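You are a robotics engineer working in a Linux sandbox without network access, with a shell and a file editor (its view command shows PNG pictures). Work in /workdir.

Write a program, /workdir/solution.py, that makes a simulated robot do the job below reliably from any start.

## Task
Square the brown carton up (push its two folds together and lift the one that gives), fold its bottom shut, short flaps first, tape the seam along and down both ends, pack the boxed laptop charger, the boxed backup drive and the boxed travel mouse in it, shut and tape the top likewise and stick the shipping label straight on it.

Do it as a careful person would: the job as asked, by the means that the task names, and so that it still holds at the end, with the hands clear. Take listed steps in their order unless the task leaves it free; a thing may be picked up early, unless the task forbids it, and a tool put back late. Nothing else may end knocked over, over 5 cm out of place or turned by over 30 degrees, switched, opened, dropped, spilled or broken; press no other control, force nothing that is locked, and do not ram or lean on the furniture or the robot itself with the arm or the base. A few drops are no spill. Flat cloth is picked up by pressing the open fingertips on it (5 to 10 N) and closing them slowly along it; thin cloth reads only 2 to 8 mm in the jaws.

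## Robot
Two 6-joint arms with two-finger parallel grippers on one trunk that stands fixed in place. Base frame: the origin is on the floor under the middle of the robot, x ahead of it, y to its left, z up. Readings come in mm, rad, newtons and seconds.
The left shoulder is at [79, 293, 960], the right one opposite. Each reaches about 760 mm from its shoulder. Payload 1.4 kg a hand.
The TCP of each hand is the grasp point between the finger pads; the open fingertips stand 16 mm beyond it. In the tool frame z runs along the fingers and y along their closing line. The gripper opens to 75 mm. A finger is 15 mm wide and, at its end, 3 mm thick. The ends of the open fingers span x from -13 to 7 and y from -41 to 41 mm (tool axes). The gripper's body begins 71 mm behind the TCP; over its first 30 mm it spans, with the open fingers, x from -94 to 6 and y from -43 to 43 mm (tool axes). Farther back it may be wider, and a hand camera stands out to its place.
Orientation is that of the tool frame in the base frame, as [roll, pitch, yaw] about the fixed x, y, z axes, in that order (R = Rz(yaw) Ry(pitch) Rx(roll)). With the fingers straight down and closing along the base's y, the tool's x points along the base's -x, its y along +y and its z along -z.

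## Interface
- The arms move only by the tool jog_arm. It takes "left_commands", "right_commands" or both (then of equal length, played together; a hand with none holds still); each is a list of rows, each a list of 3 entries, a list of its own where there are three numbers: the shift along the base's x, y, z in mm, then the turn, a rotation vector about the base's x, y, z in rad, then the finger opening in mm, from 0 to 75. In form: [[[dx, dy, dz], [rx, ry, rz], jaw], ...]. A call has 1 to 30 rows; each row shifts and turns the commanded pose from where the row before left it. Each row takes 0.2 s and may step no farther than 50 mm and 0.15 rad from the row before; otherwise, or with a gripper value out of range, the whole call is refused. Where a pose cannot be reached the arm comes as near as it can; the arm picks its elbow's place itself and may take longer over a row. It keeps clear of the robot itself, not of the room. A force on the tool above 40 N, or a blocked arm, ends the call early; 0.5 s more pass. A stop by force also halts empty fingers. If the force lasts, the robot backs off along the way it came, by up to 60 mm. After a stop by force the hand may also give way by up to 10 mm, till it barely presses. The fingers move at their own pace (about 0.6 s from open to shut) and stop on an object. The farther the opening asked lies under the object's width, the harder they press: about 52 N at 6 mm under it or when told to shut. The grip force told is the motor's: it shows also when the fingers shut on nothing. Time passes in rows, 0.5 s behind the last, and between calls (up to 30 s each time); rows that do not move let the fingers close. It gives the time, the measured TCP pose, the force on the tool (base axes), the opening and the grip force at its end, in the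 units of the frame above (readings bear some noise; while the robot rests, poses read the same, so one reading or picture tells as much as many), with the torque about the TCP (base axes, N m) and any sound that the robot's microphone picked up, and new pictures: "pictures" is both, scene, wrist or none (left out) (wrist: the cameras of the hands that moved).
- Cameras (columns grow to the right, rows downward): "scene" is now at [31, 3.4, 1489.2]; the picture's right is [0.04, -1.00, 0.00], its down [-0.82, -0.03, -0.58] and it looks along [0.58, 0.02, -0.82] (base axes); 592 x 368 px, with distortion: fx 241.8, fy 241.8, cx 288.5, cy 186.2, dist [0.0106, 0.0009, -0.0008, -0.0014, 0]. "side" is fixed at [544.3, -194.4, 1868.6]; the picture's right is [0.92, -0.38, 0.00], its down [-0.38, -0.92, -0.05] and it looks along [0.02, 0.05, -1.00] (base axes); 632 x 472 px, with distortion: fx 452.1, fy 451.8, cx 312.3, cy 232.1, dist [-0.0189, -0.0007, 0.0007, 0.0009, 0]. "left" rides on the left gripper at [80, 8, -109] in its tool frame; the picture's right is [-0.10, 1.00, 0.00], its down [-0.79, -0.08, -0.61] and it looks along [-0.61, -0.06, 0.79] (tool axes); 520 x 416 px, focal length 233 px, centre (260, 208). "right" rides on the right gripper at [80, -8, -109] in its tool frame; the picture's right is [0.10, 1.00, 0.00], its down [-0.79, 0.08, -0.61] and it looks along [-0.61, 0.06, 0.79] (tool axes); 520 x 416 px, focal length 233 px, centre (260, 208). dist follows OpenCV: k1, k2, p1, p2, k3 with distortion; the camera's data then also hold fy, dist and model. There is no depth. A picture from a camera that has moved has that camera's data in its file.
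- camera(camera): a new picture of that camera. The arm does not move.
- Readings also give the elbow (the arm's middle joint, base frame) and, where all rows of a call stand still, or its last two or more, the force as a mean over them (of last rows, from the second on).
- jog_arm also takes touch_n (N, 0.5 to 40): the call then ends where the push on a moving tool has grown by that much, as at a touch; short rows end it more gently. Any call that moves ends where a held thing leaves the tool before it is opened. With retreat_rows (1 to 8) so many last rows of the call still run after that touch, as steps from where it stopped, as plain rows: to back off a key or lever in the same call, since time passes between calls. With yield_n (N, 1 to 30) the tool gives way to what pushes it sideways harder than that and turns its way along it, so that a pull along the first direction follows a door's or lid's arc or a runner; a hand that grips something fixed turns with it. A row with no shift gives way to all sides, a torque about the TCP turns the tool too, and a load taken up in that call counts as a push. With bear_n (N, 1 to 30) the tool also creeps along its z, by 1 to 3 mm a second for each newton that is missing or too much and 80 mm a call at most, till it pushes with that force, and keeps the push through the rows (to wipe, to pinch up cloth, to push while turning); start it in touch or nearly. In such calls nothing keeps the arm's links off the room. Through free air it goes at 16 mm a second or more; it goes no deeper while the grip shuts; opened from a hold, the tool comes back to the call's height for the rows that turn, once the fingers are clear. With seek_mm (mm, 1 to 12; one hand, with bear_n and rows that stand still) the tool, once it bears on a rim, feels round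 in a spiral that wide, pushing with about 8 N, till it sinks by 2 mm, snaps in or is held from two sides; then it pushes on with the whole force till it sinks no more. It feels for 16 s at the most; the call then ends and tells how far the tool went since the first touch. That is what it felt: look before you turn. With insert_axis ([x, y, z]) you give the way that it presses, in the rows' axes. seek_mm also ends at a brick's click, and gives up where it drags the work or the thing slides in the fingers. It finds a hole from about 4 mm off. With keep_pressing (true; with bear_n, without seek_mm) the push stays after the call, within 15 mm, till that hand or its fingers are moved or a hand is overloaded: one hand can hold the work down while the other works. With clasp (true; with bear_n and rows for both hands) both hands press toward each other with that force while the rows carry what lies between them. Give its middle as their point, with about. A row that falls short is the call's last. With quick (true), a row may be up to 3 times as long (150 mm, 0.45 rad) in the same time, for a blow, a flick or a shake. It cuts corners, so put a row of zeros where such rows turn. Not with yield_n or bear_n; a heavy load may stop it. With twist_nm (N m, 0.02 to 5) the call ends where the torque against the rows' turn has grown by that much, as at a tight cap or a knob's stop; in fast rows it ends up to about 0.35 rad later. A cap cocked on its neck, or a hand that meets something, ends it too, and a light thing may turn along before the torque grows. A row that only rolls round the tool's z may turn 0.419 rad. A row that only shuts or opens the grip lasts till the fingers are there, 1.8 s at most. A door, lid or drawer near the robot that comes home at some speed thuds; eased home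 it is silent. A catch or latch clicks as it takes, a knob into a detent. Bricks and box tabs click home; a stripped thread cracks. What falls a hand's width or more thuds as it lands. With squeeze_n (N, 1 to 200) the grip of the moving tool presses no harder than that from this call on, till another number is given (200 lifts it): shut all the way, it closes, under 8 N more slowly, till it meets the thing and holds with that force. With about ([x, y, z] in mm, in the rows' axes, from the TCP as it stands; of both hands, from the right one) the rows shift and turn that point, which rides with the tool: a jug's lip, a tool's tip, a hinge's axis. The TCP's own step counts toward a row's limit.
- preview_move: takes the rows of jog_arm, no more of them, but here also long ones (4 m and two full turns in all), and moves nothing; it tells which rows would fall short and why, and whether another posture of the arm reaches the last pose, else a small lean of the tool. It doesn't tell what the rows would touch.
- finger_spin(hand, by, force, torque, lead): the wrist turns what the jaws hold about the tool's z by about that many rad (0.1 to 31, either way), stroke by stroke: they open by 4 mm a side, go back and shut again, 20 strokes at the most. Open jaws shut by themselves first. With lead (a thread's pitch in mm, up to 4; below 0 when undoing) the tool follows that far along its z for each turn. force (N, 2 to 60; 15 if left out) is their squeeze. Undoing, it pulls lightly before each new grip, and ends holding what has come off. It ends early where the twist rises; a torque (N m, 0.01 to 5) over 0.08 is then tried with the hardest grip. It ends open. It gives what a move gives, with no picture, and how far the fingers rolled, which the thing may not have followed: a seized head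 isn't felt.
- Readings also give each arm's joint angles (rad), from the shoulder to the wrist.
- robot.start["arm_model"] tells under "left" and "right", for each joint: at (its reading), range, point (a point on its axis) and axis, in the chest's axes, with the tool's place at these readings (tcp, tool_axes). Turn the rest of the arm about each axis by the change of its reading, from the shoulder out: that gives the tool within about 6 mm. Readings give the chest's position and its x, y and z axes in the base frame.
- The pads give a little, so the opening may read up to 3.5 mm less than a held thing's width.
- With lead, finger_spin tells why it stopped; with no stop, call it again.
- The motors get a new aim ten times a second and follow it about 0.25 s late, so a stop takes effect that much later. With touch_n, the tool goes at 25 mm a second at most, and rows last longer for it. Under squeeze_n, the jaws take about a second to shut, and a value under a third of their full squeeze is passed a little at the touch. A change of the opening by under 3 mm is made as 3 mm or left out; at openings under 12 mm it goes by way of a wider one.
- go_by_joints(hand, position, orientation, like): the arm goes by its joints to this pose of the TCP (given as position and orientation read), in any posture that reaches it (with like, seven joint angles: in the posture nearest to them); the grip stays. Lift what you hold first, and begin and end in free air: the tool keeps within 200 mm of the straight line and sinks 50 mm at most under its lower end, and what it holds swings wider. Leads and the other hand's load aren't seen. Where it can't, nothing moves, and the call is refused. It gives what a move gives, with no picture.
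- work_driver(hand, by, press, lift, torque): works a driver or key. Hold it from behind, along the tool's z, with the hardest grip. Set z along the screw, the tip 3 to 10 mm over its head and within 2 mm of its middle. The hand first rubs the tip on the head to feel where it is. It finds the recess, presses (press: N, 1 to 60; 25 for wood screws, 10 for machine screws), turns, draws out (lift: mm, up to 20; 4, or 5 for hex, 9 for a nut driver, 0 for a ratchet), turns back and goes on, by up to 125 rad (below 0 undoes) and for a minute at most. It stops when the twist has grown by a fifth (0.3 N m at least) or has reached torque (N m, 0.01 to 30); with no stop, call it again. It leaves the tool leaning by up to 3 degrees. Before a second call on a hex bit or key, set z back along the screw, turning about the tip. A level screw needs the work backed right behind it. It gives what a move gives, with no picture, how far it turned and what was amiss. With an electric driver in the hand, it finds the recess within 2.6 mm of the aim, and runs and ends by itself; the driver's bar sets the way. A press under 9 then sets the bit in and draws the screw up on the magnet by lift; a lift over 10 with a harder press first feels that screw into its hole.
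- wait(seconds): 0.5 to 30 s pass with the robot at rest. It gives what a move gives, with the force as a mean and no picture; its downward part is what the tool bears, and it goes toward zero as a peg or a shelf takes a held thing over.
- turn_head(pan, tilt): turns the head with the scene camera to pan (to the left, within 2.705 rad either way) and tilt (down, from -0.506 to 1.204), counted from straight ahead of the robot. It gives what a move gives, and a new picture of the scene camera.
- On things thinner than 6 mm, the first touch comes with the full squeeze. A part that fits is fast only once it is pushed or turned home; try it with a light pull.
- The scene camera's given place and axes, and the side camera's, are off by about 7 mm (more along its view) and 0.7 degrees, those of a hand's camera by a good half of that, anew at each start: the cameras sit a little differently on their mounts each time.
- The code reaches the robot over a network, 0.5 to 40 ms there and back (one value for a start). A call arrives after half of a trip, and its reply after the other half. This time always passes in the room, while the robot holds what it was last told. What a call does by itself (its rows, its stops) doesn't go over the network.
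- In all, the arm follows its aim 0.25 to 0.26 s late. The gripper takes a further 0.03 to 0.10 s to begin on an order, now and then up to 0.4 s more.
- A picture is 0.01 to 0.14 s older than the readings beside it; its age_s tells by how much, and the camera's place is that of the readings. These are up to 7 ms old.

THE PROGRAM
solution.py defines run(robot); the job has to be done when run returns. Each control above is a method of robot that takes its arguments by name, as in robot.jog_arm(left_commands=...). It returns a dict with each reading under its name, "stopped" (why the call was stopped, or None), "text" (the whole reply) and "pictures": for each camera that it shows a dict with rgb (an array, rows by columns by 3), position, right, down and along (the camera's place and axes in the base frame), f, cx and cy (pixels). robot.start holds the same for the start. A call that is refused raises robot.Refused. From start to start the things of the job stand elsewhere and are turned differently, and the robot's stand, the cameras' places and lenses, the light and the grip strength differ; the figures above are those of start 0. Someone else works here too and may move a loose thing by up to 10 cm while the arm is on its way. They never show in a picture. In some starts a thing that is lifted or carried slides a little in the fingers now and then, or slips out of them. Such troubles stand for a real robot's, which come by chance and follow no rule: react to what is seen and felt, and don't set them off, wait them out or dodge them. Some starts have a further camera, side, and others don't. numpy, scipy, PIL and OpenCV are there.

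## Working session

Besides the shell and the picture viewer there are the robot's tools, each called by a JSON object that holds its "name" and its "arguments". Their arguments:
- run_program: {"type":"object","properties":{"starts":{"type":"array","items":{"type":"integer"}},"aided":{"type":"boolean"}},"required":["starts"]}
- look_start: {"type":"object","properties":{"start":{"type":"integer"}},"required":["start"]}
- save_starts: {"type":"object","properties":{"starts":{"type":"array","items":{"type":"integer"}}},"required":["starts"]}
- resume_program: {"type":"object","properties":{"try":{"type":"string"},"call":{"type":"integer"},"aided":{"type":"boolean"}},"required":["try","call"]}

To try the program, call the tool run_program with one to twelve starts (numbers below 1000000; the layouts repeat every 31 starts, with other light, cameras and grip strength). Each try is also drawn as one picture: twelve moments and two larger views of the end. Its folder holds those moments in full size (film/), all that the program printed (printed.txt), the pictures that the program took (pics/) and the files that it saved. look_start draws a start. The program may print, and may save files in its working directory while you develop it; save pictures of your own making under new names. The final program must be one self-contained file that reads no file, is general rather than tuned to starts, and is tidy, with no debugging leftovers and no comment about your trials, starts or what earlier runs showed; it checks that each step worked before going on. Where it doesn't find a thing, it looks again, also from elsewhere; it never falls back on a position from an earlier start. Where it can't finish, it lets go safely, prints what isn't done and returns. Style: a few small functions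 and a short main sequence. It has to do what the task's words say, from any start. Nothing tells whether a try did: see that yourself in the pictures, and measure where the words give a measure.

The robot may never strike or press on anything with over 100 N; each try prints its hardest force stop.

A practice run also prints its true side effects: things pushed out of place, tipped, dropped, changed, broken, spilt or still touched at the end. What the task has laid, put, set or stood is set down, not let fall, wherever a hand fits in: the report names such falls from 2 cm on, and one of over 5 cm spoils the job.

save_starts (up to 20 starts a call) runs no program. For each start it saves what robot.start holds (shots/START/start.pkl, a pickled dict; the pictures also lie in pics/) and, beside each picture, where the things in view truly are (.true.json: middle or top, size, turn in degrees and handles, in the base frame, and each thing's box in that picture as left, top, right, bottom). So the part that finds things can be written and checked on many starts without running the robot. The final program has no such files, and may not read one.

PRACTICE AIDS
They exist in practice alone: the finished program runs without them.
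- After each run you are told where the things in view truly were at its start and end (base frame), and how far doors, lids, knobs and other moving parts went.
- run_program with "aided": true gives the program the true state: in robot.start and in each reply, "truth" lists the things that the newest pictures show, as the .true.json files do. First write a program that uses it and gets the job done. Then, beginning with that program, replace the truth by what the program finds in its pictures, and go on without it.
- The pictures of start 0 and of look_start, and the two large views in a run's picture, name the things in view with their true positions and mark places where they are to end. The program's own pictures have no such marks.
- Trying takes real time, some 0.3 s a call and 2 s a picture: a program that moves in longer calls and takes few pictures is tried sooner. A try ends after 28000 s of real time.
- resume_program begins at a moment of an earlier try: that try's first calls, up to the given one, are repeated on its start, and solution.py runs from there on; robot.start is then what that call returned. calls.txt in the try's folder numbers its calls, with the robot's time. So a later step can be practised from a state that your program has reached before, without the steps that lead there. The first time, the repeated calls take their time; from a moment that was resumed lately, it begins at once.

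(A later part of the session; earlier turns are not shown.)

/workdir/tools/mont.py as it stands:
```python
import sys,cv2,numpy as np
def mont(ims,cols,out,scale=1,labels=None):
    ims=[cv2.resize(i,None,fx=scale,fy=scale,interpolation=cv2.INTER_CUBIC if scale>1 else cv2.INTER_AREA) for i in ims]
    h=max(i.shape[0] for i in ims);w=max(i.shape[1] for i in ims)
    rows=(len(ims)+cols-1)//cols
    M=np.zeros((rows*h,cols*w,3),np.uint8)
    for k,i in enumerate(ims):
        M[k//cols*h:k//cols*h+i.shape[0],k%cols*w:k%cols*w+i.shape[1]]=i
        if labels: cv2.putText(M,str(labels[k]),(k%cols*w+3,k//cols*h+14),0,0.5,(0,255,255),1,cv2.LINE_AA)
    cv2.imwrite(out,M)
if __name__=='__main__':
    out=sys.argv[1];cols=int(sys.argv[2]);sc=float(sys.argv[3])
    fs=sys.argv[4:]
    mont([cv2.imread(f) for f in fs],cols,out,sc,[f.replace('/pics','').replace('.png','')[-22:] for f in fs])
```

View /tmp/o.png

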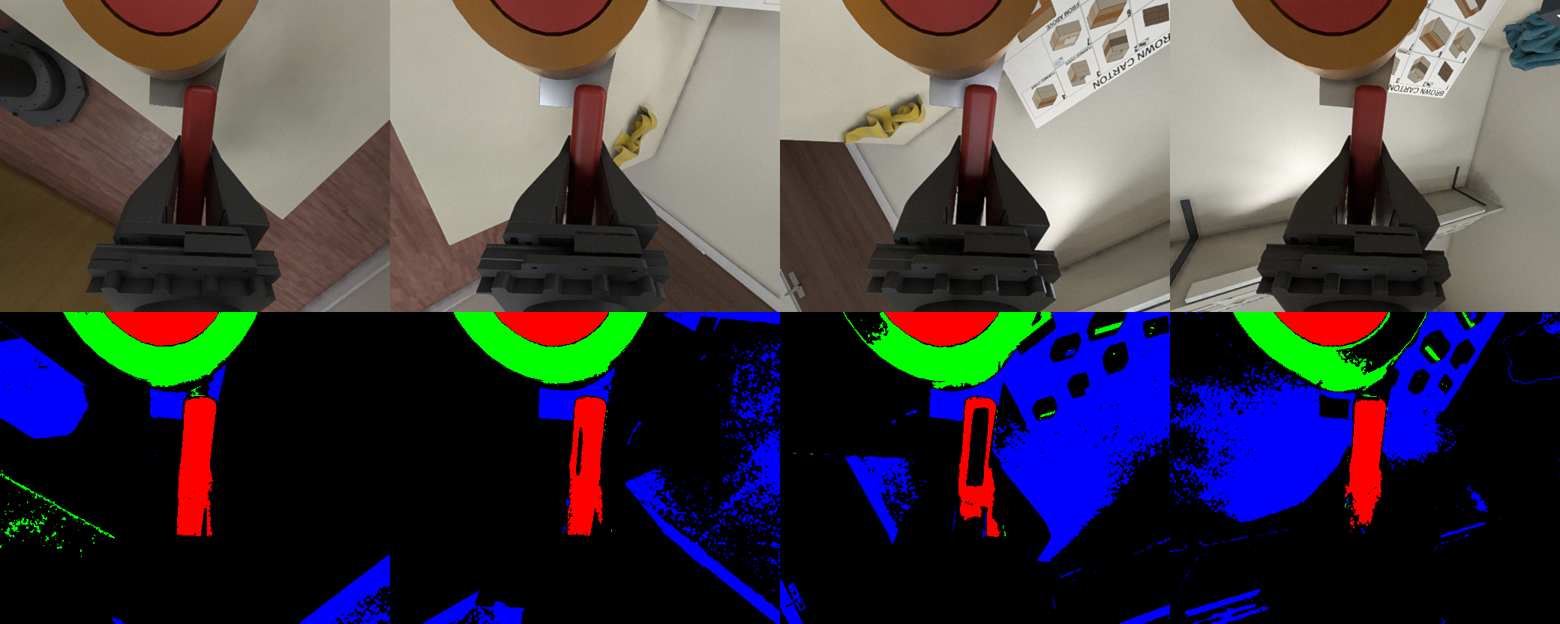

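```bash
cd /workdir; sed -n '/RETRY gun stopped in row 5/,$p' runs/146_start60/log.txt | grep -v "^succ" | head -36 | cut -c1-150;  ls runs/146_start60/pics/*.png | tail -9 | xargs -n1 basename | tr '\n' ' '; python3 tools/mont.py /tmp/o.png 3 1.1 $(ls runs/146_start60/pics/*.png | tail -3)
```

```text
   # RETRY gun stopped in row 5 (right hand): the held thing left the tool; the commanded pose is now the measured one
go:935 1332 r [ 442 -300 1339] e [3 0 2] [0 0 0] F [ 0 -1  1] g0 
   # ease right 25 (18, 55, 0)
go:935 1338 r [ 487 -414  962] e [ 3 -4  3] [ 0 -1 -1] F [0 0 1] g74 
go:935 1342 r [ 441 -300 1332] e [ 2  0 -6] [-1  1  0] F [ 0  0 -1] g74 
   # find gun [ 605. -375.  162.] 0.51 0
   # fit seek gun 0.80 [ 603.8 -374.3  160.5] 
   # ease right -98 (160, 90, 0)
   # ease right 6 (-40, 50, 60)
go:935 1349 r [ 709 -335  819] e [2 1 4] [0 0 1] F [0 1 0] g0 
spin_gun:1210 1358 r [ 675 -459  809] e [ 0 -1 -6] [0 0 0] F [ 1  0 -2] g0 
go:935 1363 r [ 441 -301 1341] e [ 1 -2  3] [ 1 -1 -1] F [ 0  0 -2] g0 
   # ease right 25 (17, 55, 0)
go:935 1368 r [ 471 -418  960] e [ 1 -2  2] [-1  0 -1] F [0 0 1] g75 
go:935 1372 r [ 441 -299 1332] e [ 2  1 -6] [0 1 0] F [ 0  0 -2] g75 
   # find gun [ 590. -405.  114.] 0.53 0
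   # fit seek gun 0.84 [ 590.5 -407.5  116.6] 
   # ease right -80 (117, 90, 0)
   # ease right 6 (-40, 60, 90)
go:935 1379 r [ 688 -447  809] e [-4  5 -6] [0 1 1] F [1 0 0] g0 
   ? stopped in row 9 (right hand): the force on the tool changed by as much as was asked; the commanded pose now lies on the row's line, as far along
  TROUBLE stopped in row 9 (right hand): the force on the tool changed by as much as was asked; the commanded  [] [array([ 713, -461,  809])]
   # RETRY gun stopped in row 9 (right hand): the force on the tool changed by as much as was asked; the commanded pose now lies on the row's line, as
go:935 1392 r [ 430 -301 1318] e [ -9  -1 -19] [ 0  0 -2] F [ 1 -2  1] g15 
   # ANCHOR right [ -9.5  -1.1 -19.5]
   # ease right 25 (14, 55, 0)
go:935 1398 r [ 454 -441  960] e [ 0 -1  1] [-1  0 -1] F [ 0 -1  0] g75 
go:935 1403 r [ 439 -298 1335] e [ 0  1 -3] [0 1 0] F [-1 -1 -1] g75 
   # find gun [ 590. -410.  114.] 0.53 0
   # fit seek gun 0.85 [ 592.9 -411.8  115.2] 
   # ease right -83 (115, 90, 0)
   # ease right 6 (-40, 60, 90)
go:935 1410 r [ 685 -457  819] e [-8  2  4] [0 0 1] F [0 1 1] g0 
  TROUBLE stopped in row 9 (right hand): the force on the tool changed by as much as was asked; the commanded  [] [array([ 707, -465,  800])]
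   # RETRY gun stopped in row 9 (right hand): the force on the tool changed by as much as was asked; the commanded pose now lies on the row's line, as
go:935 1422 r [ 437 -305 1335] e [-3 -5 -2] [ 1 -1 -1] F [1 0 2] g15 
850_scene.png 853_right.png 860_scene.png 863_right.png 873_scene.png 876_right.png 885_scene.png 888_right.png 892_side.png 
```

View /tmp/o.png

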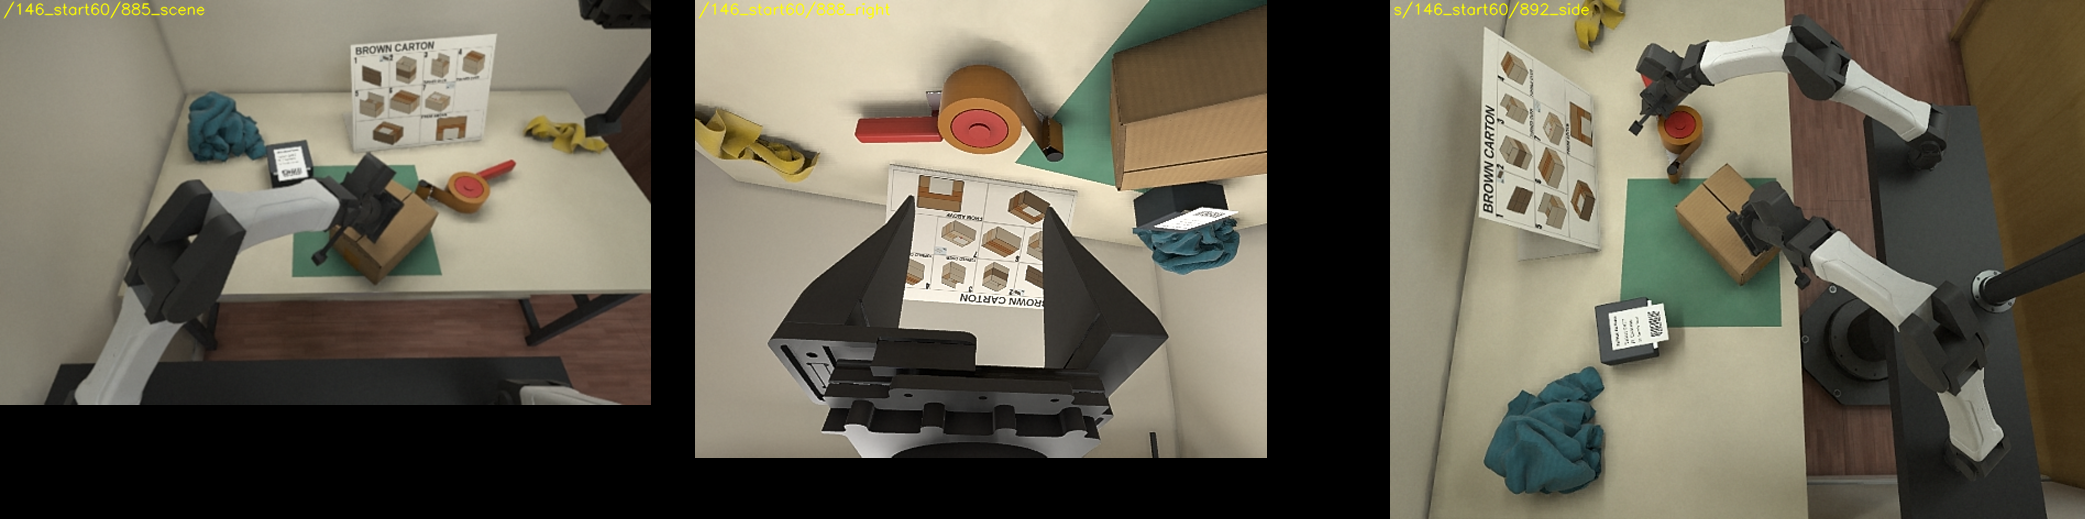

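```bash
cd /workdir && wc -l src/*.py && cat src/60_gun.py
```

```text
   152 src/10_base.py
   342 src/20_sight.py
   101 src/30_things.py
   198 src/40_arms.py
   157 src/45_plan.py
   208 src/50_survey.py
   127 src/60_gun.py
    80 src/61_slide.py
   161 src/62_square.py
   293 src/64_flaps.py
   159 src/66_tape.py
    69 src/68_turn.py
   110 src/70_pack.py
    97 src/72_label.py
    29 src/90_main.py
  2283 total


# ---------------------------------------------------------------- handling the tape gun

HANDLE, ROLLER, GUN_MIDDLE = np.array([[-106, -26.5, 0], [103, -60, 0], [-16, -6.5, 0]])
OVERTURNED_HANDLE = np.array([-135, 26.5, -6])
GUN_WEIGHT, GUN_PARTS = 4.5, (((-60, 118), (-74, 54), (-30, 30)), ((-192, -60), (-38, -15), (-17, 17)))
CARRY_GRASPS, WORK_GRASP = [reaching(0, slope) for slope in (80, 70, 60, 90, 50, 40)], reaching(0, 70, 180)
PARKING = np.array([425, -605, 32])


def handle_of(bot):
    """Where the gun is taken as it lies, in its own axes."""
    return HANDLE if bot.belief.shapes['gun'] is gun_shape else OVERTURNED_HANDLE


def gun_aim(pose, grasp, lift=0.0, jaw=None, handle=HANDLE):
    """The hand round the handle of a gun that lies at pose."""
    axes = turn(Z, pose[2])
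    return Aim(on_bench(pose, 29 + lift) + axes @ handle, axes @ grasp, jaw, at=ZERO)


def gun_load(grasp, handle):
    mirror, bulk = [1, -np.sign(handle[1]), 1], np.vstack([list(product(*part)) for part in GUN_PARTS])
    return Load(GUN_WEIGHT, (GUN_MIDDLE * mirror - handle) @ grasp, (bulk * mirror - handle) @ grasp)


def take_gun(bot, grasp):
    handle = handle_of(bot)
    go(bot, 'right', gun_aim(bot.belief['gun'], grasp, 85, 60, handle))
    confirm(bot, 'gun', 'right')
    pose = bot.belief['gun']
    bot.homes.setdefault('gun', pose)
    bot.move(15, hold=0, right=gun_aim(pose, grasp, 40, None, handle))
    bot.move(10, options=GENTLY, right=gun_aim(pose, grasp, 0, None, handle))
    if not 17 < bot.grip('right', 0) < 27:
        raise Trouble('the tape gun is not in the hand')
    bot.belief.drop('gun')
    bot.loads['right'] = gun_load(grasp, handle)
    bot.move(15, right=gun_aim(pose, grasp, 45, None, handle))


def lay_gun(bot, grasp, pose):
    bot.move(20, right=gun_aim(pose, grasp, 45))
    bot.move(8, right=gun_aim(pose, grasp, 1))
    bot.loads['right'] = Load()
    bot.move(hold=2, right=gun_aim(pose, grasp))
    bot.grip('right', 60)
    bot.belief.set('gun', pose, [4, 4, 3], gun_shape)
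    bot.move(20, right=gun_aim(pose, grasp, 85))


def carry_grasp(bot, goals):
    """A grasp that suits the gun where it lies and at some goals."""
    poses = [bot.belief['gun'], *goals]
    plans = ([gun_aim(pose, grasp, lift, 60, handle_of(bot)) for pose in poses for lift in (0, 85)] for grasp in CARRY_GRASPS)
    return turn(Z, -poses[0][2]) @ choose(bot, 'right', plans, [obstacles(bot, ['gun'])], enough=10, needed=0)[0].tool


def spin_gun(bot):
    """Swing the gun's handle toward the robot with a fingertip; the gun pivots on its roll."""
    pose, handle = bot.belief['gun'], handle_of(bot)
    swing = np.clip(wrap(heading_of(on_bench(pose) - shoulder('right')) - pose[2]), -70, 70)
    steps = [(0, 10, 75), (0, 10, 28), *((share, 0, 28) for share in np.linspace(0, 1, 5)), (1, 10, 75)]

    def path(tool, lever, beside):
        return [Aim(on_bench(pose, up) + turn(Z, pose[2] + share * swing)
                    @ [-lever, handle[1] + np.sign(swing) * (beside + off), handle[2]], tool, 0) for share, off, up in steps]
    scenes = [obstacles(bot, ['gun']) + [(*faces(solid), True) for solid in bot.belief.shapes['gun'](pose + share * swing * Z)]
              for share, _, _ in steps]
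    aims = choose(bot, 'right', (path(*way) for way in product(TOOLS, (120, 85), (24, 34, 44))), scenes, enough=6)
    go(bot, 'right', aims[0])
    bot.move(10, options=GENTLY, right=aims[1:])
    seek(bot, 'gun', ['right'])


def pick_gun(bot, *goals):
    """Take the gun up, after spinning it if it lies awkwardly; gives the grasp."""
    for _ in range(2):
        if not succeeds(carry_grasp, bot, goals):
            spin_gun(bot)
    grasp = carry_grasp(bot, goals)
    take_gun(bot, grasp)
    return grasp


def right_gun(bot):
    """Turn an overturned gun back: let it hang loosely by its handle, and swing the hand across it."""
    slope = np.arcsin(-pick_gun(bot)[2, 2])
    swing = [aim_of('right', np.array([-0.55, 0.45, 1.05, 1.47, np.pi / 2 + angle, np.pi / 2]))
             for angle in np.linspace(-min(slope, 1.4), 1.4, 7)]
    go(bot, 'right', swing[0])
    bot.grip('right', 0, 9)
    bot.move(right=swing[1:])
    bot.grip('right', 0)
    bot.loads['right'] = gun_load(WORK_GRASP, OVERTURNED_HANDLE * [1, -1, 0])
    place = inboard(bot, PARKING, 85)
    go(bot, 'right', gun_aim(place, WORK_GRASP, 80))
    lay_gun(bot, WORK_GRASP, place)
    seek(bot, 'gun', ['right'])


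def move_gun(bot, goal):
    """Carry the gun to a pose, unless it lies there."""
    if handle_of(bot) is OVERTURNED_HANDLE:
        right_gun(bot)
    start = bot.belief['gun']
    if np.linalg.norm(np.r_[goal[:2] - start[:2], 2 * wrap(goal[2] - start[2])]) > 25:
        grasp = pick_gun(bot, goal)
        go(bot, 'right', gun_aim(goal, grasp, 60))
        lay_gun(bot, grasp, goal)


def park_gun(bot):
    """Lay the gun out of the carton's way, turned so that the hand can take it to work with it."""
    move_gun(bot, inboard(bot, PARKING, 85))


def fetch_gun(bot):
    park_gun(bot)
    take_gun(bot, WORK_GRASP)


def return_gun(bot):
    move_gun(bot, bot.homes['gun'])
    confirm(bot, 'gun', 'right')
    go(bot, 'right', REST)
```

```bash
cd /workdir && cat src/66_tape.py src/90_main.py
```

```text
# ---------------------------------------------------------------- taping

END_WALL, TAPE_DOWN = LONG / 2 + BOARD + 12, -47.0
ROLLER_PUSH, WALL_HOLD = 6.0, 27.0


def roller_aim(bot, along, height, tilt, force=ZERO):
    """The gun upright over the seam, its roller's axis so far along the carton and over its top.

    At tilt 0 the gun points straight down; with a negative tilt its handle leads the way.
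    """
    pose = bot.belief['carton']
    ahead = level(pose[2])
    x, y = mix(-Z, ahead, tilt), mix(-ahead, -Z, tilt)
    point = on_bench(pose, rim(bot) + BOARD / 2 + height) + along * ahead
    return Aim(point, np.column_stack([x, y, np.cross(x, y)]) @ WORK_GRASP, None, force, WORK_GRASP.T @ (ROLLER - HANDLE))


def gun_tilt(along, height):
    return np.interp(along, [-100, 0, 100], [18 if height < 0 else 10, 0, -57])


def gun_walls(aim):
    """The held gun as obstacles."""
    axes = aim.tool @ WORK_GRASP.T
    parts = [(np.mean(part, 1), np.ptp(part, 1) / 2) for part in GUN_PARTS]
    return [(*faces(slab('red', tcp_of(aim) + axes @ (middle - HANDLE - half * Z), *(axes * half * [1, 1, 2]).T)), False)
            for middle, half in parts]


class Roller:
    """Steers the gun's roller over the carton; lead makes up for the arm's lag, shift for the carton's place."""

    def __init__(self, bot):
        self.bot, self.shift, self.lead = bot, ZERO, ZERO

    def aim(self, along, height, tilt, force):
        aim = roller_aim(self.bot, along, height, tilt, force)
        return aim._replace(point=aim.point + self.shift + self.lead)

    def to(self, along, height, out=ZERO, push=ROLLER_PUSH, within=20):
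        """Bring the roller to a place; out is the normal of the face that it presses on."""
        bot = self.bot
        for _ in range(6):
            self.lead = self.lead - (self.lead @ out) * out
            aim = self.aim(along, height, gun_tilt(along, height), -push * out)
            bot.move(6, right=aim)
            miss = bot.where('right', aim.at).point - aim.point + self.lead
            m = level(bot.belief['carton'][2]); F = np.array([m, np.cross(m, Z), Z])  # DEV
            bot.note(along, height, 'miss', *[np.round(F @ v).astype(int) for v in (miss, self.lead, self.shift, bot.force('right'))])
            if abs(miss @ out) > 14 or np.linalg.norm(miss) > 30:
                break
            self.shift = self.shift + 0.7 * (miss @ out) * out
            self.lead = np.clip(self.lead - 0.6 * miss, -25, 25)
            if np.linalg.norm(miss) < within:
                return
        raise Trouble('the roller has left its track')

    def lay(self, places, out, rips, ease_off=True):
        """Roll through places on a face; the tape is heard to rip off its roll as it sticks."""
        self.bot.heard.clear()
        for place, push in [(places[0], 3), *product(places, [ROLLER_PUSH])] + [(places[-1], 3)] * ease_off:
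            self.to(*place, out, push)
        self.bot.note('heard', self.bot.heard)
        if self.bot.heard.count('rip') < rips:
            raise Trouble('the tape does not stick')

    def cut(self, out):
        """Tilt the gun on the far end till its blade parts the tape."""
        self.bot.heard.clear()
        for tilt in (-50, -44, -39, -35, -31):
            self.bot.move(6, right=self.aim(END_WALL, TAPE_DOWN, tilt, -ROLLER_PUSH * out))
            if 'snap' in self.bot.heard:
                self.bot.move(10, right=[self.aim(END_WALL + off, TAPE_DOWN, tilt, ZERO) for off, tilt in ((8, tilt), (30, -57))])
                return
        raise Trouble('the tape is not cut')


def hold_beside_seam(bot):
    """Move the left hand off the seam, to press on the far flap out of the gun's way."""
    heading = bot.belief['carton'][2]
    passes = [roller_aim(bot, along, 13, gun_tilt(along, 13)) for along in (-30, 20, 60, 100)]
    passes += [roller_aim(bot, END_WALL + off, height, tilt) for off, height, tilt in
               ((0, 0, -57), (0, TAPE_DOWN, -57), (0, TAPE_DOWN, -35), (30, TAPE_DOWN, -57))]
    spots = (Aim(on_flap(bot, FAR, 90, 18, along, 2), reaching(heading - off, slope, roll), 0)
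             for along in (35, 55, 15) for slope in (40, 30, 50) for off in (220, 210, 230, 200, 190) for roll in (-45, -90, 0))
    spot = choose(bot, 'left', ([spot] * len(passes) for spot in spots),
                  [scene_with(bot, {}, range(4)) + gun_walls(aim) for aim in passes], passes, 14)[0]
    withdraw(bot, 'left')
    bot.move(left=[spot._replace(point=spot.point + 70 * Z), spot._replace(point=spot.point + 10 * Z)])
    bot.move(5, left=spot)
    bear_down(bot, 10)


def bear_down(bot, force):
    bot.move(left=bot.shifted('left', force=-force * Z))


def gun_gate(bot):
    """The gun upright off the carton's right end, and joint angles that have it swung aside from there."""
    aim = roller_aim(bot, -170, 30, 0)
    return aim, inverse('right', tcp_of(aim), aim.tool)[0] - [0.35, 0, 0, 0, 0, 0]


def bring_gun(bot):
    fetch_gun(bot)
    bot.move(right=bot.shifted('right', 75 * Z))
    gate, aside = gun_gate(bot)
    bot.travel(hold=0, right=aside)
    bot.travel(right=gate)


def put_gun_by(bot):
    """Lift the gun over the carton and lay it down again."""
    park, above = inboard(bot, PARKING, 85), BENCH + rim(bot) + 60 - bot.aims['right'].point[2]
    bot.move(right=[bot.shifted('right', above * Z, force=ZERO), roller_aim(bot, 0, 75, -10), roller_aim(bot, -150, 70, -5)])
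    bot.travel(hold=0, right=gun_gate(bot)[1])
    bot.travel(right=gun_aim(park, WORK_GRASP, 120))
    lay_gun(bot, WORK_GRASP, park)


def run_tape(bot):
    """While the left hand holds the long flaps, tape up the right end, along the seam and down the left end."""
    along, roller = level(bot.belief['carton'][2]), Roller(bot)
    bot.move(15, right=[roller_aim(bot, -END_WALL - off, TAPE_DOWN, 18) for off in (28, 8)])
    bear_down(bot, WALL_HOLD)
    roller.to(-END_WALL - 6, TAPE_DOWN, within=5)
    roller.lay([(-END_WALL, height) for height in np.linspace(TAPE_DOWN, -13, 5)], -along, 2)
    roller.to(-END_WALL - 1, 8)
    bear_down(bot, 12)
    check_carton(bot)
    roller.shift = ZERO
    roller.to(-END_WALL + 5, 18, within=5)
    roller.to(-97, 18, within=6)
    roller.lead = roller.lead - (roller.lead @ along) * along
    roller.lay([(place, 13) for place in range(-95, -30, 10)], Z, 2)
    hold_beside_seam(bot)
    roller.lay([(place, 13) for place in range(-30, 91, 10)], Z, 4, ease_off=False)
    if all(succeeds(roller.to, 100, 13, Z, push) for push in (ROLLER_PUSH, 3)):
        roller.to(104, 17)
        roller.to(END_WALL - 2, 14, within=4)
    roller.to(END_WALL + 5, -4, within=4)
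    bear_down(bot, WALL_HOLD)
    roller.lay([(END_WALL, height) for height in np.linspace(-10, TAPE_DOWN, 5)], along, 2)
    roller.cut(along)


def tape_seam(bot):
    persist(bot, 'gun', ['right'], bring_gun)
    try:
        run_tape(bot)
    finally:
        withdraw(bot, 'left')
        go(bot, 'left', REST)
        if not succeeds(put_gun_by, bot):
            recover(bot, 'gun', ['right'])
    watch_carton(bot, [8, 8, 4, 1, 1, 1, 1, 1])


# ---------------------------------------------------------------- the job

STEPS = [('find the things', survey),
         ('square the carton up', square_up),
         ('stand it bottom up', stand_tube),
         ('fold the short bottom flaps', shut_short_flaps),
         ('fold the long bottom flaps', shut_long_flaps),
         ('tape the bottom', tape_seam),
         ('turn the carton over', turn_over),
         ('pack it', pack_all),
         ('fold the short top flaps', shut_short_flaps),
         ('fold the long top flaps', shut_long_flaps),
         ('tape the top', tape_seam),
         ('stick the label on', label_carton),
         ('put the tape gun back', lambda bot: persist(bot, 'gun', ['right'], return_gun))]


def run(robot):
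    bot = Bot(robot)
    for done, (_, step) in enumerate(STEPS):
        try:
            step(bot)
        except Trouble as trouble:
            for hand in HANDS:
                succeeds(let_go, bot, hand)
            print(f'Stopped: {trouble}. Not done:', ', '.join(words for words, _ in STEPS[done:]))
            return
```

```bash
cd /workdir && cat src/50_survey.py
```

```text
# ---------------------------------------------------------------- finding things

LOOKOUTS = {
    'left': [[-0.03, 0.17, 2.35, -0.34, 1.0, -1.58], [0.64, 0.64, 1.41, 0.59, 0.81, -1.64],
             [0.65, 1.04, 0.84, 0.46, 1.23, 0.03], [1.21, 0.63, 1.3, 1.11, 2.16, -1.3],
             [0.98, 1.06, 0.77, 0.91, 2.31, -1.88], [1.0, 1.0, 0.81, 1.01, 2.31, 1.01],
             [0.66, 0.42, 1.81, 0.23, 1.72, 1.69], [0.4, -0.5, 2.54, 0.35, 1.58, 0.11],
             [0.03, 0.64, 1.8, 1.19, 0.57, 1.04]],
    'right': [[0.24, 0.37, 1.76, 0.7, 1.55, 0.54], [0.57, 1.12, 0.78, 1.3, 0.82, 0.99],
              [0.09, 0.38, 1.93, 0.4, 0.84, 1.42], [0.79, 0.51, 1.96, -0.41, 2.04, 1.45],
              [-0.49, -0.04, 2.5, -0.18, 1.44, 0.9], [-0.36, -0.24, 2.64, 0.09, 0.91, -0.82],
              [0.2, 0.77, 1.14, 1.11, 0.85, -1.86], [-0.37, 0.2, 1.89, 1.07, 1.54, -1.78],
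              [0.94, 0.85, 1.26, 0.44, 2.17, -1.37]]}


def look_around(bot):
    """Pictures from the head, and from each hand in postures that span its joints."""
    bot.travel(left=REST, right=REST)
    views = [bot.snap('scene')]
    for hand in HANDS:
        for joints in LOOKOUTS[hand]:
            bot.travel(**{hand: np.array(joints)})
            views.append(bot.snap(hand))
        bot.travel(**{hand: REST})
    return views


ROUGHLY = (40, 28, 20, 14)
SOUGHT = {
    'mat': ([mat_shape], range(-45, 45, 3)),
    'carton': ([flat_shape], range(-150, 30, 3)),
    'gun': ([gun_shape, overturned_shape], range(-180, 180, 6)),
    'feeder': ([feeder_shape], range(-174, 0, 6)),
    **{name: ([partial(item_shape, name)], range(0, 180, 6)) for name in ITEMS}}


def taken_places(bot, name):
    """Where an item is not sought: at the gun and the carton, whose tape has an item's colour."""
    return [(bot.belief[other], radius) for other, radius in (('gun', 70), ('carton', 120))
            if name in ITEMS and other in bot.belief.slots]


def likeliest(bot, views, name):
    """The shape, pose and score with which a thing shows best."""
    shapes, turns = SOUGHT[name]
    return max(((shape, *search(views, shape, turns, taken=taken_places(bot, name))) for shape in shapes),
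               key=lambda found: found[2])


def find(bot, views, name, least=0.33):
    """Search the pictures for a thing, and believe it to be where it shows best; tells whether it does show."""
    shape, pose, score = likeliest(bot, views, name)
    bot.note('find', name, pose, round(score, 2), SOUGHT[name][0].index(shape))
    if score > least:
        bot.belief.set(name, pose, [10, 10, 6], shape)
    return score > least


def front_edge(view):
    """The inward normal and the offset of the bench's front edge."""
    grid = bench_grid(0, 5)[18:80, 80:210]
    votes = sum(view.sample(view.masks[colour], grid) for colour in ('bench', 'mat', 'card')).ravel() - 0.5
    options = []
    for heading in range(-60, 61):
        depths = grid.reshape(-1, 3) @ level(heading)
        order = np.argsort(-depths)
        sums = np.cumsum(votes[order])
        options.append((sums.max(), heading, depths[order][sums.argmax()]))
    _, heading, offset = max(options)
    return level(heading), offset + 9


def inboard(bot, pose, margin):
    """The pose, moved ahead if need be to lie a margin behind the bench's edge."""
    normal, offset = bot.edge
    return pose + max(0, offset + margin - on_bench(pose) @ normal) / normal[0] * X


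def survey(bot):
    views = look_around(bot)
    for camera in CAMERAS:
        bot.bench_colours[camera] = np.median([v.bench_colour() for v in views if v.camera == camera], 0)
    for view in views:
        view.classify(bot.bench_colours[view.camera])
    if not any([find(bot, views[:1], name, 0.1) for name in ('mat', 'carton')]):
        raise Trouble('the bench is not in sight')
    refine(bot.belief, views, (32, 24, 16, 10, 6), rough=True)
    missing = [name for name in SOUGHT if name not in bot.belief.slots and not find(bot, views, name)]
    refine(bot.belief, views, (12, 8, 6, 4, 4))
    bot.edge = front_edge(views[0])
    bot.note('edge', round(heading_of(bot.edge[0])), round(bot.edge[1]), 'errs', bot.errs())
    for name in missing:
        seek(bot, name)
    bot.fixtures = [(*faces(leaflet_space(bot.belief, bot.edge[0])), False)]


def seek(bot, name, hands=HANDS):
    """Look for a loose thing from the head, and from the free hands: where it seems to be, then all over the bench."""
    near = on_bench(bot.belief[name] if name in bot.belief.slots else bot.where(hands[0]).point)
    places, visited = [near] + [on_bench(place) for place in ((480, -500), (480, -170), (480, 160), (300, -600))], []
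    for hand in hands:
        go(bot, hand, REST)
        bot.anchor(hand)
    views = [bot.snap('scene')]
    while len(visited) < 7:
        _, pose, score = likeliest(bot, views, name)
        spots = [spot for spot in [on_bench(pose)] * int(score > 0.15) + places
                 if all(np.linalg.norm(spot - other) > 60 for other in visited)]
        if not spots:
            break
        visited.append(spots[0])
        hand = min(hands, key=lambda hand: np.linalg.norm(spots[0] - shoulder(hand)))
        if succeeds(look_at, bot, hand, spots[0], 5):
            views.append(bot.snap(hand))
            go(bot, hand, REST)
        if find(bot, views, name):
            refine(bot.belief, views, (14, 9, 6, 4), ['mat', name])
            return
    raise Trouble(f'the {name} is not to be found')


def look_at(bot, hand, target, needed=-8):
    plans = pointing_at(hand, target, 260)
    go(bot, hand, choose(bot, hand, plans, [obstacles(bot)], [bot.where(other_hand(hand))], needed=needed)[0])


def refit(bot, views, name, reaches, names=None, least=0.13):
    """Fit a thing to some views, roughly first if only some things count; if it then shows badly, search for it."""
    pose, before = bot.belief[name], deepcopy(bot.belief)
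    if names:
        refine(bot.belief, views, ROUGHLY, [name], rough=True)
    if refine(bot.belief, views, reaches, names)[name] > least:
        return

    def hull(place):
        solids = before.shapes[name](np.r_[place, pose[3:]])
        corners = np.vstack([solid.corners for solid in solids])
        return [Solid(solids[0].colour, np.vstack([corners, corners * [1, 1, 0] + BENCH * Z]))]
    for view in views:
        view.place(before)
    bot.belief = deepcopy(before)
    bot.belief.mean[before.slots[name][:3]] = search(views, hull, pose[2] + np.arange(-60, 61, 4))[0]
    bot.belief.loosen(name, np.pad([15, 15, 8], (0, len(pose) - 3)))
    bot.note('RELOCATE', pose, bot.belief[name])
    refine(bot.belief, views, ROUGHLY, [name], rough=True)
    if refine(bot.belief, views, reaches, names)[name] < 0.3:
        bot.belief = before


def watch_carton(bot, slack):
    """Look at the carton from the head and from both hands."""
    bot.belief.loosen('carton', slack)
    for hand in HANDS:
        go(bot, hand, REST)
    views = [bot.snap('scene')]
    for hand in HANDS:
        look_at(bot, hand, on_bench(bot.belief['carton'], 90))
    refit(bot, views + [bot.snap(hand) for hand in HANDS], 'carton', (10, 6, 4, 4), ['mat', 'carton'], 0.28)


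def glance(bot, cameras, name, slack, reaches=(16, 10, 6, 4)):
    """Correct the belief about a thing that may have moved by about slack, by pictures from where the hands are."""
    bot.belief.loosen(name, slack)
    refit(bot, [bot.snap(camera) for camera in cameras], name, reaches)


def confirm(bot, name, hand):
    """Make sure that a loose thing is still where it was, and correct the belief."""
    views, before = [bot.snap(camera) for camera in ('scene', hand)], bot.belief[name]
    pose, score = search(views, bot.belief.shapes[name], SOUGHT[name][1], before, taken_places(bot, name))
    bot.note('confirm', name, round(score, 2), before, pose)
    if score < 0.25 or np.hypot(*(pose - before)[:2]) > 18 or abs(wrap(pose[2] - before[2], 180)) > 14:
        raise Trouble(f'the {name} has been moved')
    bot.belief.loosen(name, [4, 4, 3])
    refine(bot.belief, views, (14, 9, 6, 4))


def let_go(bot, hand):
    """Lower what the hand holds till it rests, open the fingers, and draw back."""
    bot.aims[hand] = bot.where(hand)
    if bot.loads[hand].weight and bot.gap(hand) > 8:
        for _ in range(40):
            if (not succeeds(partial(bot.move, 5, options=GENTLY, **{hand: bot.shifted(hand, -15 * Z)}))
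                    or bot.where(hand).point[2] > bot.aims[hand].point[2] + 14):
                break
    bot.loads[hand], bot.aims[hand] = Load(), bot.where(hand)
    if bot.aims[hand].point[2] < BENCH + 300:
        succeeds(bot.grip, hand, min(75, bot.gap(hand) + 15))
        succeeds(partial(bot.move, 15, **{hand: slid_off(bot.shifted(hand, 15 * Z))}))


def recover(bot, name, hands):
    for hand in hands:
        let_go(bot, hand)
    seek(bot, name, hands)


def persist(bot, name, hands, step, *arguments, tries=4):
    """Do a step with a loose thing; after a trouble let go, look for the thing, and try again."""
    for _ in range(tries - 1):
        try:
            return step(bot, *arguments)
        except Trouble as trouble:
            bot.note('RETRY', name, trouble)
            recover(bot, name, hands)
    return step(bot, *arguments)
```

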